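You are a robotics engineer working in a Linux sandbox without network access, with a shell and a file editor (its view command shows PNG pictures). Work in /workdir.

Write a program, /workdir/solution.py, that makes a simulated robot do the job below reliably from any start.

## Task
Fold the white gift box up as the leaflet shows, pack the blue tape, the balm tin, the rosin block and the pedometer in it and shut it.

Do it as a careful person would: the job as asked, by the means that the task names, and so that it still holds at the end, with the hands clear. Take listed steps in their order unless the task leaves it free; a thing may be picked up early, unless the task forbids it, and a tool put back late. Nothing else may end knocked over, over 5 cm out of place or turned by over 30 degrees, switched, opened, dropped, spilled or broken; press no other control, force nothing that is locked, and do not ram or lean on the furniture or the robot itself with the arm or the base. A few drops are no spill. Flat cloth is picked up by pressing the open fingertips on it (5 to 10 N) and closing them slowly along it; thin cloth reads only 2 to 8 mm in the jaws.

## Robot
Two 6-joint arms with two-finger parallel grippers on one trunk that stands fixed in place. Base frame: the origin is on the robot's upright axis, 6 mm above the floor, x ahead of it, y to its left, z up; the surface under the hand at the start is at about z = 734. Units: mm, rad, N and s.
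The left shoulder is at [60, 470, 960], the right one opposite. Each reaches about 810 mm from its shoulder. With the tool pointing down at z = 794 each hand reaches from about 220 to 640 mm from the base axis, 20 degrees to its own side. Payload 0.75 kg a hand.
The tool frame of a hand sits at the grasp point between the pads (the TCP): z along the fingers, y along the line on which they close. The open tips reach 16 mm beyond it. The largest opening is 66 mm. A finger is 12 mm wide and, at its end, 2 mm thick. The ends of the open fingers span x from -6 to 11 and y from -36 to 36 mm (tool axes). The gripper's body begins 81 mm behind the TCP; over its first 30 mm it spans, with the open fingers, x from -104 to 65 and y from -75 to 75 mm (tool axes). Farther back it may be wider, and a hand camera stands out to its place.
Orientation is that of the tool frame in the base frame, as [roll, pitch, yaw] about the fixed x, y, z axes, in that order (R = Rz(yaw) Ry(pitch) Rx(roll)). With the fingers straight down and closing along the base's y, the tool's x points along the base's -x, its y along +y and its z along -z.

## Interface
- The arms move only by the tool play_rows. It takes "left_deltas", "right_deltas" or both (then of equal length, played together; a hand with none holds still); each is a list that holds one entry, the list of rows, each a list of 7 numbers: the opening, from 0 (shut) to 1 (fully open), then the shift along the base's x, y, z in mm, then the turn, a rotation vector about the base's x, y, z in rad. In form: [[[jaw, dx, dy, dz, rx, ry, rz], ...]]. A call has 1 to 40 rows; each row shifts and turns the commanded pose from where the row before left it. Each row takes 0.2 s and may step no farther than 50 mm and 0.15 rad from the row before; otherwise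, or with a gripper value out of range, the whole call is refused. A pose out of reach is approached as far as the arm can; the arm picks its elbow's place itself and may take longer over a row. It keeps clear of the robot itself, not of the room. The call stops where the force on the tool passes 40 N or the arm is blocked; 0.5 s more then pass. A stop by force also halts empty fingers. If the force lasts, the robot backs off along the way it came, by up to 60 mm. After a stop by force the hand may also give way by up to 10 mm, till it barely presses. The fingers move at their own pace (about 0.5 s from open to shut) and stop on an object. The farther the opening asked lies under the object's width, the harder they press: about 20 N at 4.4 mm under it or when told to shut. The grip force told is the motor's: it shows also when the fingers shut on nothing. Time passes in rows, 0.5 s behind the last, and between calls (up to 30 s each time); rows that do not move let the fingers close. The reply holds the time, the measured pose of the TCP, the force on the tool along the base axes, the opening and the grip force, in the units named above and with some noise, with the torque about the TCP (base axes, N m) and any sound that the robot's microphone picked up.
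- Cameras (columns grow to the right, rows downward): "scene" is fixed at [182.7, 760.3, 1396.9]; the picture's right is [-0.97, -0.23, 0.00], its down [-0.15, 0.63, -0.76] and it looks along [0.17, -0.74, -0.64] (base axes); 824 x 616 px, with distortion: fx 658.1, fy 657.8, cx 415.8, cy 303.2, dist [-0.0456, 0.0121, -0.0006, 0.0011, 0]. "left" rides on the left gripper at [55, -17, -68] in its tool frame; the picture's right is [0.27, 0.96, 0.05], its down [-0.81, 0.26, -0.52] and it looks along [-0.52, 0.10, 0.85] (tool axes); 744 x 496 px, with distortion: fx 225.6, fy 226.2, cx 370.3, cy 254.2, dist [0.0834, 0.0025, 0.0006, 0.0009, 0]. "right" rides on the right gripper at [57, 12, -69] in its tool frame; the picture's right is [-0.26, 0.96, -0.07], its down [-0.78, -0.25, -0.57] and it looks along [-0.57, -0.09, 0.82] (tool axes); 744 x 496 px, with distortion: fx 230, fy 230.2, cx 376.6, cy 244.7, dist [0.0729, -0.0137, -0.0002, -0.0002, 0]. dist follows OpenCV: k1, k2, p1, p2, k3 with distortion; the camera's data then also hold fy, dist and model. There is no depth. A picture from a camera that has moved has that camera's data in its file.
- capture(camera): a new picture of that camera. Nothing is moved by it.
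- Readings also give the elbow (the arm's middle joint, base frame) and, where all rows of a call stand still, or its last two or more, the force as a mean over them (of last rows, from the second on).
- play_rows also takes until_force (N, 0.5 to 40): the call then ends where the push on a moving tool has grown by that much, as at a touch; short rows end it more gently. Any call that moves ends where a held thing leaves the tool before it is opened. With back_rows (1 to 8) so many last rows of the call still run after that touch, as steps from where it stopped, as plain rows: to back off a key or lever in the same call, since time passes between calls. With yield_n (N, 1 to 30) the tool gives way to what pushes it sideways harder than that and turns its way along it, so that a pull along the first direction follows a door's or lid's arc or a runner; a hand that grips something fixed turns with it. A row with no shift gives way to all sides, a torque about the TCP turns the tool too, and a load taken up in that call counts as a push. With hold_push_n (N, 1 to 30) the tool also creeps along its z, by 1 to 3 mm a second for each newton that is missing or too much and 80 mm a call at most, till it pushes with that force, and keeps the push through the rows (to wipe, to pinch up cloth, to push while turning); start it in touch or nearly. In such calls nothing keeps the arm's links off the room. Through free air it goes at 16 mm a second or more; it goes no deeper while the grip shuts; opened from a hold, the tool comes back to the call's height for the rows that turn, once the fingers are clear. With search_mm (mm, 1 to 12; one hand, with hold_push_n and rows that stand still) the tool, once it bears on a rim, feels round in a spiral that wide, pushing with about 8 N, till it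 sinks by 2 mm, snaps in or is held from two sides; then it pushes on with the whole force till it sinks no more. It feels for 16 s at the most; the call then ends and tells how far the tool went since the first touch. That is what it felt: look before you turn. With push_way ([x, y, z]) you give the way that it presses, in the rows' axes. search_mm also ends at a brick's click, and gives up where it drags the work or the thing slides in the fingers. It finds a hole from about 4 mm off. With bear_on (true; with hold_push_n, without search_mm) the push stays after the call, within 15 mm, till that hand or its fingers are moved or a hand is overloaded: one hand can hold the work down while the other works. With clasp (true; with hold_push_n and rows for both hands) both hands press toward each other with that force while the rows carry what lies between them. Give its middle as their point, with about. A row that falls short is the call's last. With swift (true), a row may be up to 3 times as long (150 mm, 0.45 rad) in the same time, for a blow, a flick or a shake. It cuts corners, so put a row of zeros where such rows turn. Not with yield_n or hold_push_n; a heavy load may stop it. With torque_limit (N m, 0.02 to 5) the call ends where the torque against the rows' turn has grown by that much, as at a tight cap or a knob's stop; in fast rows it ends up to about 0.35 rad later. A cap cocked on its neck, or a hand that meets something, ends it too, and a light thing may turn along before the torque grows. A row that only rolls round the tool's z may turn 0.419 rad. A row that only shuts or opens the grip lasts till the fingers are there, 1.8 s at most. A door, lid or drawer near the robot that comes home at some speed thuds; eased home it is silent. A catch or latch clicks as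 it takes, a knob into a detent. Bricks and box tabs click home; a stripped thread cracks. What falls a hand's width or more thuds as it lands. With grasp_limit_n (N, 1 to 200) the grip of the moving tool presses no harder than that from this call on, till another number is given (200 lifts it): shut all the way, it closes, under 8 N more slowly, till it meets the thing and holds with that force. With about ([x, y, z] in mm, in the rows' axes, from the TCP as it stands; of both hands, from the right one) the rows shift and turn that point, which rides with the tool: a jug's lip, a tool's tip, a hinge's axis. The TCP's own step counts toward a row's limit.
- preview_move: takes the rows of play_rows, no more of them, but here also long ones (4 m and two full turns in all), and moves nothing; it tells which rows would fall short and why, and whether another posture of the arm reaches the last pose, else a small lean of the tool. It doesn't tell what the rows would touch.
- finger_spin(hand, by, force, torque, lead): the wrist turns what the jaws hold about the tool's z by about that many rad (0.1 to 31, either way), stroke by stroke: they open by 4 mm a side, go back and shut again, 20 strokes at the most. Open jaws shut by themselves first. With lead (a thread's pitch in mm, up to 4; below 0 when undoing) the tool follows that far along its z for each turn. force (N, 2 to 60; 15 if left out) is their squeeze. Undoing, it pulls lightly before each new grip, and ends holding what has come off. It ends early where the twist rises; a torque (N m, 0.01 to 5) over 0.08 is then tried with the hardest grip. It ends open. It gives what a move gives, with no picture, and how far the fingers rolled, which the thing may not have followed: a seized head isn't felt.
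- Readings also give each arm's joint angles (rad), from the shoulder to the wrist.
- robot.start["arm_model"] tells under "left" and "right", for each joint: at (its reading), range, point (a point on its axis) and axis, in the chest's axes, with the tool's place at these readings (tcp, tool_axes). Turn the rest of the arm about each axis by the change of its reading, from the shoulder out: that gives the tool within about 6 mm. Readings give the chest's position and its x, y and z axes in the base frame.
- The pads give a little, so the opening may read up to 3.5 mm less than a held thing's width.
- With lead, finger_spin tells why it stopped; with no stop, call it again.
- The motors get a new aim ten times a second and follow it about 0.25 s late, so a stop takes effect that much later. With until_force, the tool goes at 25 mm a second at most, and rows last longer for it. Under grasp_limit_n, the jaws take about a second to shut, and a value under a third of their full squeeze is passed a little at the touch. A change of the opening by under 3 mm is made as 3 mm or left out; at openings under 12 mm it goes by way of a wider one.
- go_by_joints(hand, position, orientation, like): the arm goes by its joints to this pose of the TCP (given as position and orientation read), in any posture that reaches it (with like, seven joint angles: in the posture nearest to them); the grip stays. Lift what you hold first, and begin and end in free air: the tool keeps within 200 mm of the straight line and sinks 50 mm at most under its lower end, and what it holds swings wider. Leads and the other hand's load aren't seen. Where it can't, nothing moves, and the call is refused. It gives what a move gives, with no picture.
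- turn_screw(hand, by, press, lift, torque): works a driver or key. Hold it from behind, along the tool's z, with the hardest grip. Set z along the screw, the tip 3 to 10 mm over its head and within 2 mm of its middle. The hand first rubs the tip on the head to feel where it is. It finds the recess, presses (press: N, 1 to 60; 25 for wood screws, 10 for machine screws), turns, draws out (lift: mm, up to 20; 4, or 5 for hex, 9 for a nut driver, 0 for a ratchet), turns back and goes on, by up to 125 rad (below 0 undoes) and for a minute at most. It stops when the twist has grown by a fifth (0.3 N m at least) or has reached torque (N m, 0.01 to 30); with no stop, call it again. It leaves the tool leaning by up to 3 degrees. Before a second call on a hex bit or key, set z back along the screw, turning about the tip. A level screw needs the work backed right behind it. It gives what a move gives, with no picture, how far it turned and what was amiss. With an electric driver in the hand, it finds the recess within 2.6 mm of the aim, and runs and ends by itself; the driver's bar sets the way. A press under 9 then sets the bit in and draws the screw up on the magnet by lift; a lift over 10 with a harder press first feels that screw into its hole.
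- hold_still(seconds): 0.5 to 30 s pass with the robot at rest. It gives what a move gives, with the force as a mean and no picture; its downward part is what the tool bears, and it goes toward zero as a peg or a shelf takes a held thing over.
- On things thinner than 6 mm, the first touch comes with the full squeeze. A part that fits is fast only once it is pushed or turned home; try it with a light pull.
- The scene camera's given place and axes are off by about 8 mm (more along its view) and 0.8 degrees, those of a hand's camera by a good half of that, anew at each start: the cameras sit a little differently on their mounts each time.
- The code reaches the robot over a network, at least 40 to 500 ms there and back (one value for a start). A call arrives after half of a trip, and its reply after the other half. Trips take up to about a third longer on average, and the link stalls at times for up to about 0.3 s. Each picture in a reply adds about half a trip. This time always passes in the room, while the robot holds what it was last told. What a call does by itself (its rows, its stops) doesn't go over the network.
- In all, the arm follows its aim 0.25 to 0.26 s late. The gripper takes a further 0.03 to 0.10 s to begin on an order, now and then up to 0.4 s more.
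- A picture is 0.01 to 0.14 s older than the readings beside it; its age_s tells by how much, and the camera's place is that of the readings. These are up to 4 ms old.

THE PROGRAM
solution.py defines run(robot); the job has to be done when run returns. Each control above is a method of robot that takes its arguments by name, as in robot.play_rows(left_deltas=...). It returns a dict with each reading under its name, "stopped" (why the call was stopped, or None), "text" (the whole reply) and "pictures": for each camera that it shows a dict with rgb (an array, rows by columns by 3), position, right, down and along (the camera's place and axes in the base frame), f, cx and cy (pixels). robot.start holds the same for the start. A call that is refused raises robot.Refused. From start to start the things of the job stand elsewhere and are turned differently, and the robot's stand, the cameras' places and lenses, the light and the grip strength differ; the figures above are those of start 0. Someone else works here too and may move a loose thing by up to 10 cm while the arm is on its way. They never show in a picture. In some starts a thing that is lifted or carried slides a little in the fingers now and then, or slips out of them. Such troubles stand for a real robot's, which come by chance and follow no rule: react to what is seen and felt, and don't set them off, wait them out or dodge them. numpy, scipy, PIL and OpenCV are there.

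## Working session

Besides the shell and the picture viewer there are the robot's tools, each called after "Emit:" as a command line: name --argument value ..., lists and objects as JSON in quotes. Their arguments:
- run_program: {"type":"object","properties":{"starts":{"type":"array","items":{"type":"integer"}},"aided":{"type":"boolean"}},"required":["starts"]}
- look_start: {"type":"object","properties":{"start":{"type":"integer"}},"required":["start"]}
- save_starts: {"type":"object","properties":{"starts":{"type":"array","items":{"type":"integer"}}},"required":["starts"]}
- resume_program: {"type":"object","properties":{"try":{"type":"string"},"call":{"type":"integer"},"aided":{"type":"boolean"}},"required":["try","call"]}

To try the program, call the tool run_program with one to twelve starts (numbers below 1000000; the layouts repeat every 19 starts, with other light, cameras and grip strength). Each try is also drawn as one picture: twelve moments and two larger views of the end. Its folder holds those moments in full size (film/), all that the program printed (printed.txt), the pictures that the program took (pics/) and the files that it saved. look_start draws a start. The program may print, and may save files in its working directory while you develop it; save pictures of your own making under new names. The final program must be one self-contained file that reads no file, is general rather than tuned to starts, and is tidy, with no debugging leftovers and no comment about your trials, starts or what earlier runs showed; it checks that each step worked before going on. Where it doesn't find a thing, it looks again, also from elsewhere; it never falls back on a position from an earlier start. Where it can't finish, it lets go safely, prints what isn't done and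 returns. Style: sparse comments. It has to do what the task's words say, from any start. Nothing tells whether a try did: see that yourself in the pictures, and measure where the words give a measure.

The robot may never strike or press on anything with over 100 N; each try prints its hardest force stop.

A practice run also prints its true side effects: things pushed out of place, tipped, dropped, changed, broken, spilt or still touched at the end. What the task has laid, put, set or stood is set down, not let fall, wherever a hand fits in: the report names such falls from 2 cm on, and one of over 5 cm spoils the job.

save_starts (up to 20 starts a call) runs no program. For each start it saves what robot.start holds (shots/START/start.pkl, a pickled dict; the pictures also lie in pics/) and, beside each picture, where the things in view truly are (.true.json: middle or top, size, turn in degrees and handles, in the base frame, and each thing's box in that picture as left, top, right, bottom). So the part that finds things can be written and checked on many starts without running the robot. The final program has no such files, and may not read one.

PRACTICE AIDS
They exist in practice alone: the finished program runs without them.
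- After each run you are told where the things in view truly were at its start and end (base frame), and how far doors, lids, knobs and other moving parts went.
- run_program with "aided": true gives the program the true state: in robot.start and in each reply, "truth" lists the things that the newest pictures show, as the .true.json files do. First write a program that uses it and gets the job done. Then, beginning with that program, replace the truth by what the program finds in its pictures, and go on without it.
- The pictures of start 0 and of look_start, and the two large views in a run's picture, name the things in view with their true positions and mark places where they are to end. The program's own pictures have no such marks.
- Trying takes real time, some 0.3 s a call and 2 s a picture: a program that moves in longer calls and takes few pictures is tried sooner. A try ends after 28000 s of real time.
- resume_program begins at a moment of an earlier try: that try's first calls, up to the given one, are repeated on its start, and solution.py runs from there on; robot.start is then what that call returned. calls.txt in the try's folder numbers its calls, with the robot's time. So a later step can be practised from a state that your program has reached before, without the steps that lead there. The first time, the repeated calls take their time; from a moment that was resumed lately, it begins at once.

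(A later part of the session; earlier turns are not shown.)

```bash
cd /workdir && ls && wc -l src/*.py
```

```text
dev
old
pics
runs
shots
solution.py
src
start0
tmp
  102 src/00_head.py
  262 src/10_arm.py
  123 src/20_view.py
  114 src/30_box.py
   65 src/40_survey.py
   95 src/42_table.py
   51 src/43_goods.py
  119 src/44_track.py
  156 src/45_room.py
  181 src/50_eyes.py
  345 src/60_folds.py
  267 src/70_job.py
   14 src/80_run.py
 1894 total
```

```bash
cd /workdir && cat src/60_folds.py
```

```text
# ---------------------------------------------------------------- folding

WALL = 48.1


def edge(r, angle):
    """Where the outer face of a folded panel is at r from its crease, as x and z of the crease's frame."""
    return (rot(Y * rad(angle)) @ (-r, 0, -CARD / 2))[::2]


def pad(C, x, z, jaw, out, spin, tilt, along=0):
    """The outer finger's tip at a point of a crease's frame, leaning out and tilted along the crease."""
    p = vec(x, along, z)
    return C @ turn(p, Y, -out) @ turn(p, X, -tilt) @ tool(p + X * jaw / 2, spin), abs(jaw)


def onward(start, angles):
    return [start] + [angle for angle in angles if angle > start + 4]


def sign(name):
    return 1 if "right" in name else -1


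class Folder(Observer):
    """The strokes that fold the card. Each gives options for the working hand and for the one that holds the box.

    A crease springs back to about 0.6 of the angle it was bent to, so panels are bent far past their place."""

    attempt = 0

    def holds(self, arm, spots, goals=(), **later):
        def path(spot, spin, lean):
            stops = [standing(arm, apply(T, (*spot, CARD / 2)), spin, lean) for T in (self.box.place, *goals)]
            return [above(stops[0], 60), *stops]

        card = np.vstack([self.box.balls(), self.box.folded(**later).balls()])
        return options(arm, path, spots, SPINS, LEANS, cost=lambda spot, spin, lean: (spin / 900) ** 2,
                       avoid=card[card[:, 2] > self.ground + 25], upright=0.5)

    def hover(self, option):
        other = self.other(option.arm)
        if not other.busy and clearance(option.balls, self.body(other)) < 35:
            self.park(other)
        self.goto(option.arm, *option.path()[0])
        option.arm.busy = True

    def hold(self, option, force):
        arm = option.arm
        self.hover(option)
        if not self.other(arm).busy:
            self.glance(self.other(arm))
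        stop = option.path()[1]
        self.near(arm, stop[0], 10)
        self.work(arm, stop, (*stop, -Z * force))

    def stroke(self, option, holder=None):
        arm = option.arm
        if holder:
            self.hold(holder, 19)
        self.hover(option)
        self.glance(arm)
        self.perform(option)
        if self.other(arm).busy:
            self.leave(self.other(arm))

    def perform(self, option, path=None):
        """Play an option's path. Where that fails, the hand goes back the way it came."""
        arm, path = option.arm, path or option.path()
        try:
            self.near(arm, path[1][0], 8)
            for acts, part in groupby(path[1:], callable):
                for act in part if acts else [partial(self.work, arm, *part, step=option.step)]:
                    act()
        except Failed:
            stops = [stop[:2] for stop in path if not callable(stop)]
            reached = np.argmin([np.dot(gap(arm.at, T), (1, 50)) + i / 2 for i, (T, _) in enumerate(stops)])
            self.work(arm, *stops[:max(reached, 1)][::-1], step=6)
            raise
        self.release(arm)

    def drag(self, goal):
        """Slide the open card by pressing on it with both hands, or with one where the other does not reach."""
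        spots = [(0, -160), (-40, -110), (40, -110)] if self.box.angles["front"] < 4 else [(0, -30), (0, 0)]
        try:
            pair = self.choose(self.holds(self.left, [(0, 160), (0, 220), (0, 280)], goals=[goal]),
                               self.holds(self.right, spots, goals=[goal]))
        except Failed:
            pair = self.choose([o for arm in self.arms for o in self.holds(arm, [(0, -50), (0, -20)], goals=[goal])])
            self.park(self.other(pair[0].arm))
        paths, count = {}, int(max(gap(o.stops[1][0], o.stops[2][0])[0] for o in pair) / 5) + 2
        for option in pair:
            self.hold(option, 9)
            _, (A, _), (B, _) = option.path()
            way = unit(B[:3, 3] - A[:3, 3])
            B, force = shift(*way * 7) @ B, way * 4 - Z * 9
            paths[option.arm] = option.arm.line([(blend(A, B, t), 0, force) for t in np.linspace(0, 1, count)], 8)
        self.play(paths, False)
        for arm in paths:
            self.work(arm, arm.target)
            self.leave(arm)
        self.box.place = goal

    def pinches(self, arm, grips, motion, jaw, **traits):
        """Options that pinch an upright edge and slide the thing it belongs to."""
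        def path(grip, spin, lean):
            T = grip @ pose(rot(Y * rad(lean)) @ rot(Z * rad(spin)))
            return [above((T, jaw), 50), (T, jaw), partial(self.grip, arm, 0), (T, 0), (motion @ T, 0),
                    partial(self.grip, arm, jaw), above((motion @ T, jaw), 55)]

        return options(arm, path, grips, (0, 180), (0, -20, 20), step=6, **traits)

    def carry(self, goal):
        grips, motion = [self.box.place @ tool((0, -83, 28))], goal @ inv(self.box.place)
        self.stroke(*self.choose([o for arm in self.arms[::-1] for o in self.pinches(arm, grips, motion, 36)]))
        self.box.place = goal

    def push_box(self, way):
        def path(spin, *lean):
            start, end, off = ((self.box.place @ tool((0, y, 22), spin, lean), 60) for y in (-110, way - 95, way - 110))
            return [above(start, 60), start, end, off, above(off, 60)]

        self.stroke(*self.choose(options(self.right, path, (90, -90), (0, -15), (-15, -25, -35, -45), step=6)))
        self.box.place = self.box.place @ shift(0, way, 0)

    def start_side(self, arm, name):
        """Pin a flat side and lift the rest of the blank by its far edge."""
        other = "left side" if name == "right side" else "right side"

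        def path(spin, tilt):
            C = self.box.crease(name) @ pose(rot(Z * np.pi))
            x, z = edge(WALL, self.box.angles[other]) + (-163, CARD / 2)
            inward, start = C[:3, 0], deg(np.arctan2(z, -x))
            down = pad(C, x - 4, -CARD / 2, OPEN, 6, spin, tilt)
            arc = [pad(C, *edge(np.hypot(x, z), start + t) - (0, z), 58, 6, spin, tilt)[0]
                   for t in (0, 1, 3, 6, 10, 15, 20, 26, 34, 41, 30, 20)]
            off = shift(*inward * -8) @ arc[-1], OPEN
            return [above(down, 60), down, (*down, -Z * 4),
                    partial(self.work, arm, (arc[0], 30, inward * 5 - Z * 3), step=30, grasp_limit_n=5 + 3 * self.attempt),
                    partial(self.grip, arm, 30), *[(T, 30, inward * 5 + Z * 2) for T in arc[1:]],
                    partial(self.work, arm, off, grasp_limit_n=200), above(off, 40)]

        tilts = (0, -15, 15, -25, 25) if self.box.angles[other] > 8 else (0,)
        return options(arm, path, (90, -90), tilts, step=3, upright=2), self.holds(self.other(arm), [(sign(name) * 89, 0)])

    def side_options(self, arm, name, path):
        spots = product((0, -20 * sign(name)), (-20 * sign(name), -40 * sign(name)))
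        return options(arm, path, (90, -90), (0, -15, -30, -40), (0, -25), step=3), self.holds(self.other(arm), spots)

    def fold_side(self, arm, name):
        def path(*posture):
            C, start = self.box.crease(name), self.box.angles[name]

            def at(t, off=0):
                if t > 90:
                    return pad(C, *edge(WALL - 10, t), 50, 0, *posture)
                (x, z), out = edge(WALL, t), np.interp(t, (60, 90), (12, 0))
                below = min(z + 1 + 6 * np.sin(rad(posture[1])), 10)
                return pad(C, x + below * np.tan(rad(out)) - off, z - below, 50, out, *posture)

            fold = [(*at(t), C[:3, 0] * 6 * max(np.sin(rad(t)), t < 90) + Z * 3.6 * np.cos(rad(t)))
                    for t in onward(start, (25, 35, 45, 60, 75, 90, 105, 120, 135, 145, 152, 160))]
            return [above(at(start, 6), 60), at(start, 6), *fold, partial(self.dwell, 10),
                    *map(at, (140, 120, 100, 80, 70)), above(at(70), 45)]

        return self.side_options(arm, name, path)

    def straighten_side(self, arm, name):
        def path(*posture):
            C = self.box.crease(name)
            start, end = (pad(C, edge(WALL, t)[0], 34, 40, 0, *posture) for t in (self.box.angles[name] - 15, 96))
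            return [above(start, 40), start, (*end, C[:3, 0] * (3 + 2 * self.attempt)), partial(self.dwell, 5),
                    start, above(start, 40)]

        return self.side_options(arm, name, path)

    def fold_ear(self, arm, name):
        s, f = sign(name), -1 if "front" in name else 1

        def path(spin, tilt, early):
            def at(t):
                cos, sin = np.cos(rad(t)), np.sin(rad(t))
                p = s * (82.5 + 1.5 * cos - 48 * sin), f * (83 + 48 * cos + 7 * sin), 11
                lean = s * np.interp(t, (80, 145), (4, -15)), f * tilt * np.interp(t, (-10, 60), (early, 1))
                return self.box.place @ tool(p, spin, lean) @ shift(0, 18 * s * np.sign(spin), 0), 36

            fold = [at(t) for t in onward(self.box.angles[name] - 18, (-10, 0, *range(15, 136, 15), 145))]
            return [above(fold[0], 55), *fold, partial(self.dwell, 5), *map(at, (120, 95, 70, 60)), above(at(60), 60)]

        return (options(arm, path, (90, -90), (17, 25, 35), (0, 1), upright=0,
                        cost=lambda spin, tilt, early: ((tilt - 25) / 30) ** 2),
                self.holds(self.other(arm), [(0, 0), (0, -f * 20), (0, -f * 40)]))

    def on_side(self, grip, spin, lean, tipped=0, jaw=0):
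        """The fingers at a point of a side wall, with the box tipped over its front crease."""
        return self.box.place @ tool(apply(turn(crease("front")[:3, 3], X, tipped), grip), spin, (0, lean)), jaw

    def start_front(self, arm, name):
        """Pin the flat front wall, and tip the box up over that crease by one of its sides."""
        def path(grip, spin, lean):
            def at(part, jaw=0):
                return self.on_side(grip, spin, np.interp(part, (0, 1), lean), part * (45 + 5 * self.attempt), jaw)

            return [above(at(0, 30), 50), at(0, 30), partial(self.pinch, arm),
                    *[(*at(part), Z * 2) for part in (0.1, 0.25, 0.5, 0.75, 1)], partial(self.dwell, 3),
                    at(0.75), at(0.55), partial(self.leave, self.other(arm), 70),
                    at(0.25), at(0), partial(self.grip, arm, 30), above(at(0, 30), 50)]

        return (options(arm, path, [(82.5, 20, 25), (82.5, 50, 25)], (90, -90), product((20, 0), (-15, 0)), step=6,
                        upright=0, cost=lambda grip, spin, lean: (35 - np.ptp(lean)) / 100),
                self.holds(self.other(arm), [(0, -103)]))

    def roll_front(self, arm, name):
        """Raise the front wall, bend it over between the fingers, and squeeze until its tabs click."""
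        def path(*posture):
            C, start = self.box.crease("front"), self.box.angles["front"] - 8
            inward = C[:3, 0]

            def at(x, z, out, jaw):
                return pad(C, x, z, -jaw, out, *posture)

            under = at(*edge(112, start), 45, 0)
            up = [(*at(*edge(88, t), 45, 0), inward * 3) for t in onward(start, (40, 55, 70, 90))]
            over = [(*at(*stop), inward * 3 - Z * force) for *stop, force in (
                (17, 84, 42, 26, 2), (33, 72, 38, 44, 4), (39, 54, 27, 46, 5), (38, 38, 14, 41, 6),
                (33, 24, 6, 35, 6), (28, 14, 0, 30, 4), (26, 6, -5, 31, 2))]
            rock = [partial(self.work, arm, (*at(3.5, 7, out, 0), inward * -8)) for out in (-5, 4, -5, 4, -5)]
            return [above(under, 60), under, *up, *over, partial(self.grip, arm, 0), *rock, at(3.5, 7, 0, 0),
                    partial(self.grip, arm, 30), (at(3.5, 77, 0, 0)[0], 30)]

        return (options(arm, path, (90, -90), (0, -12, 12, -24, 24), upright=1.4),
                self.holds(self.other(arm), [(0, 0), (0, 30), (0, 60)]))

    def raise_lid(self, arm, name):
        """Tip the box forward by a side so that the other hand gets under the lid, then hold it while the lid goes up."""
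        def lift(out, *posture):
            C, top = self.box.crease("back"), 120 + 8 * self.attempt

            def at(t, r=228):
                lid = self.box.folded(back=min(t, 90), lid=max(t - 90, 0)).frame("lid")
                return pad(C, *apply(inv(C) @ lid, (0, 86.6 + r, -2.5))[::2], 0, out, *posture)

            return [above(at(3, 270), 60), at(3, 270), *map(at, np.linspace(3.5, top, 10)),
                    partial(self.dwell, 10), *map(at, (105, 90, 75, 60, 45)), at(45, 275), above(at(45, 275), 60)]

        def tip(y, spin, lean, tipped=tuple, flat=tuple):
            def at(t, jaw=0):
                return self.on_side((-81.5, y, 14), spin, lean - t, t, jaw)

            other = self.other(arm)
            return [above(at(0, 30), 55), at(0, 30), partial(self.pinch, other), *map(at, (8, 16, 24 + 4 * self.attempt)),
                    tipped, at(12), (*at(0), -Z * 7), flat, at(0), partial(self.grip, other, 30), above(at(0, 30), 55)]

        return (options(self.other(arm), tip, (-20, 0), (90, -90), (-5, -15, -25), step=6, upright=0.5,
                        avoid=self.box.folded(back=90, lid=30).balls(["lid", "left wing", "flap"])),
                options(arm, lift, (35, 45), (90, -90), (0, -15, 15), step=8))

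    def tip_and_lift(self, tip, lift):
        self.hover(lift)
        self.hover(tip)
        self.glance(tip.arm)
        stops = lift.path()
        self.perform(tip, tip.path(partial(self.move, lift.arm, *stops[1:3]), partial(self.perform, lift, stops[1:])))

    def bend(self, arm, name):
        """Pinch a wing or the flap and turn it about its crease, with the fingers slanted along the crease."""
        flap = name == "flap"
        top = (125 if flap else 153) + 4 * self.attempt

        def path(spin, slant):
            back = self.box.angles["back"]

            def at(t, jaw=0, out=0):
                box = self.box.folded(back=np.interp(t, (0.6 * top, top), (back, 16)) if flap else back)
                T = pose(np.c_[-X, Z, Y], (-26, 0 if flap else -34 * sign(name), 0))
                T = T @ pose(rot(Y * rad(-slant)) @ rot(Z * rad(spin))) @ shift(0, 0, -out)
                return box.crease(name) @ turn(vec(0, 0, 0), Y, t) @ T, jaw

            start = self.box.angles[name]
            return [at(start, 36, 55), at(start, 36), partial(self.pinch, arm), *map(at, np.linspace(start, top, 11)),
                    partial(self.dwell, 8), *map(at, np.linspace(top, 0.62 * top, 4)),
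                    partial(self.grip, arm, 20), at(0.62 * top, 20, 55)]

        slants = (90, 75, 105, 60, 120) if flap else [90 - sign(name) * s for s in (62, 57)]
        return (options(arm, path, (0, 180), slants, step=3, upright=0),
                self.holds(self.other(arm), [(0, 0), (0, -30)]))

    def pinch(self, arm):
        self.grip(arm, 0)
        if arm.width < 0.8:
            raise Failed("the fingers shut on nothing")

    def on_lid(self, back, lid, r, spin, tilt, off=0):
        lean = np.interp(back + lid, (40, 90, 150, 180), (70, 50, 25, 10))
        off += CARD / 2 + 6 * abs(np.sin(rad(180 - back - lid - lean)))
        p = apply(Box(np.eye(4)).folded(back=back, lid=lid).frame("lid"), (0, 134.4 + r, -off))
        return self.box.place @ tool(p, spin, (tilt, lean)), 0

    def at_front(self, y, z, spin, tilt, lean):
        return self.box.place @ tool((0, y, z), spin, (tilt, -lean)), 0

    def on_flap(self, lid, flap, *posture):
        p = apply(Box(np.eye(4)).folded(back=90, lid=lid, flap=flap).frame("flap"), (0, 320.5, -CARD))
        return self.at_front(*p[1:], *posture)

    def closings(self):
        def lower(*posture):
            back, lid = self.box.angles["back"], self.box.angles["lid"]
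            way = [(back + 10, lid, 150), (60, 15, 130), (75, 20, 90), (85, 25, 50), (90, 35, 45), (90, 50, 45)]
            way = way * int(lid < 30) + [(90, 64, 45)]
            return [*[self.on_lid(back, lid, way[0][2], *posture, off) for off in (50, 25)],
                    *[(*self.on_lid(*stop, *posture), -Z * 4 * (stop[1] > 30)) for stop in way]]

        def tuck(*posture):
            wait = self.at_front(-99, 42, *posture)
            return [above(wait, 40), wait, self.at_front(-89.5, 42, *posture), self.at_front(-108, 42, *posture),
                    self.at_front(-108, 116, *posture), self.on_flap(64, 45, *posture), self.on_flap(79, 104, *posture)]

        def tilted(spin, tilt, lean=48):
            return (tilt / 60) ** 2 + abs(lean - 48) / 25

        return (options(self.left, lower, (0, 180), (0, -15, 15, -30), cost=tilted, upright=0),
                options(self.right, tuck, (0, 180), (0, -15, 15, -30), (40, 48, 56), cost=tilted, upright=0))

    def close_lid(self, lower, tuck):
        """The left hand pushes the lid down while the right one stops the box, then tucks the flap in."""
        left, right = self.arms
        self.hover(tuck)
        self.glance(right)
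        stops = tuck.path()
        self.near(right, stops[1][0])
        self.work(right, stops[2])
        self.hover(lower)
        self.work(left, *lower.path()[1:], step=5)
        self.work(right, *stops[3:6], step=8)
        for lid, flap in ((64, 73), (66, 92), (69, 110), (74, 114), (79, 114)):
            self.play({left: left.line([(*self.on_lid(90, lid, 45, *lower.path.args), -Z * 7)], 1),
                       right: right.line([(*self.on_flap(lid, flap, *tuck.path.args), Y * 4 * (flap > 80))], 3)}, False)
        self.work(right, self.at_front(-100, 72, *tuck.path.args))
        self.work(left, (*self.on_lid(90, 90, 45, *lower.path.args), -Z * 10))
        self.dwell(15)
        self.leave(right, 40)
        self.leave(left)
```

```bash
cd /workdir && cat src/70_job.py src/80_run.py
```

```text
# ---------------------------------------------------------------- the job

# A fold is done once its panel stands at the least angle; after tells what angles the stroke usually leaves.
Fold = namedtuple("Fold", "stroke hand panel least after play", defaults=[Folder.stroke])

FRONT = [Fold(Folder.start_side, "left", "left side", 6, {"left side": 13}),
         Fold(Folder.start_side, "right", "right side", 6, {"right side": 10, "left side": 20}),
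         Fold(Folder.fold_side, "right", "left side", 68, {"left side": 87}),
         Fold(Folder.fold_side, "left", "right side", 68, {"right side": 87}),
         Fold(Folder.fold_ear, "right", "left front ear", 76, {"left front ear": 86}),
         Fold(Folder.fold_ear, "right", "right front ear", 76, {"right front ear": 86}),
         Fold(Folder.straighten_side, "right", "left side", 84, {"left side": 87}),
         Fold(Folder.straighten_side, "left", "right side", 84, {"right side": 87}),
         Fold(Folder.start_front, "left", "front", 14, {"front": 22}),
         Fold(Folder.roll_front, "right", "inner", 80, {"front": 90, "top": 88, "inner": 92})]
BACK = [Fold(Folder.fold_ear, "left", "left back ear", 76, {"left back ear": 87}),
        Fold(Folder.fold_ear, "left", "right back ear", 76, {"right back ear": 87}),
        Fold(Folder.raise_lid, "left", "back", 30, {"back": 42, "lid": 12}, Folder.tip_and_lift)]
LID = [Fold(Folder.bend, "left", "right wing", 84, {"right wing": 89}),
       Fold(Folder.bend, "left", "left wing", 84, {"left wing": 89}),
       Fold(Folder.bend, "left", "flap", 60, {"flap": 72, "back": 24})]
SPOTS = (35, 35), (-35, 35), (35, -33), (-35, -33)


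class Job(Folder):
    STAGES = {"find_blank": "finding the box", "map_table": "finding the tray", "make_room": "laying the box out",
              "recalibrate": "measuring the box", "fold_front": "folding the sides and the front",
              "fold_back": "folding the back", "fold_lid": "folding the wings and the flap",
              "pack": "packing the goods", "shut": "shutting the lid", "return_tray": "putting the tray back"}

    @contextmanager
    def trial(self):
        try:
            yield
        except (Failed, self.robot.Refused):
            self.let_go()

    def let_go(self):
        for arm in self.arms:
            if arm.busy:
                with suppress(Failed, self.robot.Refused):
                    self.work(arm, (arm.at, arm.width + 12 * (arm.width > 1)), grasp_limit_n=200)
                    self.work(arm, shift(0, 0, max(5, self.ground + 75 - arm.at[2, 3])) @ arm.at, step=8)
                self.release(arm)

    def crowding(self, P, trays):
        """The cost of having the box's low points P close to other things."""
        rooms = [self.table.read(self.table.to_things, P)] + [outside(apply(inv(T), P), TRAY) for T in trays]
        return 3 * sum(tight(room.min(), 25) for room in rooms)

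    def choices(self, fold):
        return fold.stroke(self, getattr(self, fold.hand), fold.panel)

    def burdens(self, folds, trays, more=()):
        """What makes it hard to do the folds, and more strokes, where the box is."""
        now, P = self.box, self.box.balls()[:, :3]
        yield self.crowding(P[P[:, 2] < self.ground + 20], trays) + 3 * tight(P[:, 0].min() - TRUNK_X, 25)
        yield 3 * tight(self.table.read(self.table.to_edge, now.balls(["left side"])).min(), 25)
        for fold in folds:
            if self.box.angles[fold.panel] < fold.least:
                yield self.weigh(*self.choices(fold))[1]
                self.box = self.box.folded(**fold.after)
        for stroke in more:
            yield self.weigh(*stroke())[1]

    def station(self, wish, *work):
        """The place near the wished one with the least burden for the work, and its cost."""
        now, tried = self.box, set()
        best, least = np.zeros(3), np.inf
        for steps in np.multiply.outer((3, 1), [0 * X, X, Y, Z, -X, -Y, -Z]):
            while least > 0.9 and (fresh := [offset for offset in best + steps if tuple(offset) not in tried]):
                offset = fresh[0]
                tried.add(tuple(offset))
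                self.box = Box(shift(*offset[:2] * 10, 0) @ wish @ pose(rot(Z * offset[2] * 0.05)), now.angles)
                if (cost := sum_below(self.burdens(*work), least) + (norm(offset) / 7) ** 2) < least:
                    best, least, place = offset, cost, self.box.place
        self.box = now
        return place, least

    def wish(self, x, y, yaw):
        return level(x, y, self.box.place[2, 3], rad(yaw))

    def bring_box(self, goal, within):
        for _ in range(4):
            mm, angle = gap(self.box.place, goal)
            if max(mm, 200 * angle) < within:
                return
            with self.trial():
                (self.carry if self.box.angles["inner"] > 70 else self.drag)(goal)
            self.observe(("back", "lid") if self.box.angles["back"] > 5 else ())

    def make_ready(self, folds, more=()):
        """Bring the box back where it has strayed far, and shift it where the next stroke would be cramped."""
        self.bring_box(self.site, 45)
        for _ in range(3):
            now = self.box
            burden, self.box = sum(self.burdens(folds, [self.tray], more)), now
            if burden < 2:
                return
            site, least = self.station(now.place, folds, [self.tray], more)
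            if least > burden - 1:
                return
            self.site = site
            self.bring_box(site, 8)

    def move_tray(self, goal):
        def crowded(grip, *_):
            return tight(min(good.distance(grip[:3, 3]) for good in loose), 30) if loose else 0

        loose = [good for good in self.goods if not good.packed]
        for tries in range(4):
            self.find_tray()
            mm, angle = gap(self.tray, goal)
            if max(mm, 100 * angle) < 15 + 6 * tries:
                return
            if loose:
                self.find_goods(loose, self.tray)
            P, along, _ = rim(TRAY - 2, 12, TRAY_FLOOR + 0.5, 30)
            grips = [self.tray @ tool(p, deg(np.arctan2(a[1], a[0]))) for p, a in zip(P, along)]
            grips.sort(key=lambda T: abs(np.cross(T[:3, 3] - self.tray[:3, 3], goal[:3, 3] - self.tray[:3, 3])[2]))
            with self.trial():
                option, = self.choose(self.pinches(self.right, grips[:10], goal @ inv(self.tray), 22, cost=crowded))
                self.hover(option)
                self.perform(option)
                self.tray = goal
        raise Failed("the tray would not slide")

    def make_room(self):
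        wish = self.wish(382, 90, 8)
        self.site, cost = self.station(wish, FRONT, [self.tray])
        site, least = self.station(wish, FRONT, [])
        if cost > least + 1.5:
            self.site, card, outline = site, Box(site).balls()[:, :3], rim(TRAY, 12, 0)[0]

            def unfit(T):
                rooms = [self.table.read(field, apply(T, outline)) for field in (self.table.to_edge, self.table.to_things)]
                return (self.crowding(card, [T]) + tight(np.min(rooms), 30)
                        + norm(T[:2, 3] - (400, -250)) / 300)

            self.move_tray(min((shift(x, y, 0) @ self.tray for x in range(-150, 151, 15) for y in range(-360, 0, 15)), key=unfit))
        self.observe()
        self.bring_box(self.site, 20)

    def recalibrate(self):
        self.survey.new_place(self.box.place)
        for arm in self.arms:
            self.park(self.other(arm))
            self.calibrate(arm)

    def fold(self, folds):
        """Do the first fold that is not as it should be, until all are."""
        names, tries = list(dict.fromkeys(name for fold in folds for name in fold.after)), [0] * len(folds)
        while True:
            self.observe(names)
            due = [i for i, fold in enumerate(folds) if self.box.angles[fold.panel] < fold.least * (1 - 0.025 * tries[i])]
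            if not due:
                return
            fold, self.attempt = folds[due[0]], tries[due[0]]
            if self.attempt == 4:
                raise Failed(f"the {fold.panel} would not fold")
            tries[due[0]] += 1
            self.make_ready([fold])
            with self.trial():
                fold.play(self, *self.choose(*self.choices(fold)))
                self.box = self.box.folded(**fold.after)

    def fold_front(self):
        self.fold(FRONT)

    def fold_back(self):
        self.site, _ = self.station(self.wish(400, 45, 12), BACK, [self.tray])
        self.bring_box(self.site, 15)
        self.fold(BACK)

    def fold_lid(self):
        self.site, _ = self.station(self.wish(390, 45, 20), LID, [self.tray])
        self.bring_box(self.site, 15)
        self.fold(LID)

    def transfers(self, good, spot):
        """Options that pick a good up and lay it on a spot in the box, with the same lean at both ends."""
        others = [other for other in self.goods if other is not good and not other.packed]

        def jaw(spin):
            return min(OPEN, 16 + (good.width if good.round or spin % 180 else 2 * good.half[1]))

        def path(spin, lean, turned):
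            L = pose(rot(Y * rad(lean)))
            pick = good.place @ tool((0, 0, 7), spin) @ L, jaw(spin)
            lay = self.box.place @ tool((*spot, 7 + CARD / 2), turned) @ L, jaw(spin) - 7
            return [above(pick, 70), pick, lay, above(lay, 65)]

        def crowded(spin, *_):
            fingers = apply(good.place @ tool((0, 0, 0), spin), [(0, s * (jaw(spin) / 2 + 4), 0) for s in (-1, 1)])
            return sum(2 * tight(other.distance(fingers).min(), 20) for other in others) + (jaw(spin) - jaw(90)) / 10

        spins = range(0, 360, 20 if good.round else 90)
        return options(self.right, path, spins, (0, -15, 15, -25, 25, -35, 35), (0, 90, 180, 270), cost=crowded, smooth=False),

    def transfer(self, good, option):
        arm = option.arm
        self.hover(option)
        place = good.find(self.look(arm), self.ground + TRAY_FLOOR)
        if place is None or gap(place, good.place)[0] > 12:
            raise Failed(f"the {good.name} has moved")
        good.place[:3, 3] = place[:3, 3]
        _, (A, _), (B, jaw), _ = option.path()
        self.near(arm, A)
        self.grip(arm, 0)
        width = arm.width
        if not good.width - 7 < width < jaw + 3:
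            raise Failed(f"the {good.name} is not in the fingers")
        ways = []
        for t in np.linspace(0, 1, 12):
            p, q = blend(A, B, t)[:3, 3], arm.joints(A) * (1 - t) + arm.joints(B) * t
            height = np.interp(outside(apply(inv(self.box.place), p), 88), (60, 110), (66, 36))
            ways.append(pose(arm.fk(q + arm.offset)[:3, :3], p + Z * height))
        self.move(arm, ways[0])
        self.swing(arm, [arm.joints(T) for T in ways[1:]], 0)
        if abs(arm.width - width) > 6:
            raise Failed(f"the {good.name} has slipped")
        self.near(arm, B, 10)
        self.work(arm, B)
        self.grip(arm, width + 11)
        self.leave(arm, 70)

    def check_goods(self, goods, *places):
        self.find_goods(goods, *places)
        for good in goods:
            good.packed = outside(apply(inv(self.box.place), good.place[:3, 3]), 64) < 0

    def pack(self):
        self.find_goods(self.goods, self.tray)
        for good, spot in zip(self.goods, SPOTS):
            for _ in range(4):
                self.observe(("back", "lid"))
                self.make_ready([], [partial(self.transfers, good, spot)])
                self.find_goods([other for other in self.goods if not other.packed], self.tray, self.box.place)
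                with self.trial():
                    self.transfer(good, *self.choose(*self.transfers(good, spot)))
                self.check_goods([good], self.box.place, self.tray)
                if good.packed:
                    break
            else:
                raise Failed(f"the {good.name} could not be laid in the box")

    def shut(self):
        for _ in range(4):
            self.observe(("back", "lid"))
            if self.box.angles["back"] + self.box.angles["lid"] > 176:
                return
            self.make_ready([], [self.closings])
            with self.trial():
                self.close_lid(*self.choose(*self.closings()))
                self.box = self.box.folded(back=88, lid=91, flap=90)
        raise Failed("the lid would not stay shut")

    def return_tray(self):
        home = self.table.tray
        if self.tray is home:
            return
        way = next(mm for mm in range(0, 500, 5) if not self.crowding(apply(self.box.place @ shift(0, mm, 0), GRIDS["floor"]), [home]))
        if way > 15:
            self.push_box(way)
        self.move_tray(home)


def run(robot):
    job, todo = Job(robot), dict(Job.STAGES)
    try:
        for stage in Job.STAGES:
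            getattr(job, stage)()
            del todo[stage]
    except (Failed, robot.Refused) as trouble:
        job.let_go()
        print(f"Stopped: {trouble}. Not done: {', '.join(todo.values())}.")
    for arm in job.arms:
        with suppress(Failed, robot.Refused):
            job.park(arm)
```

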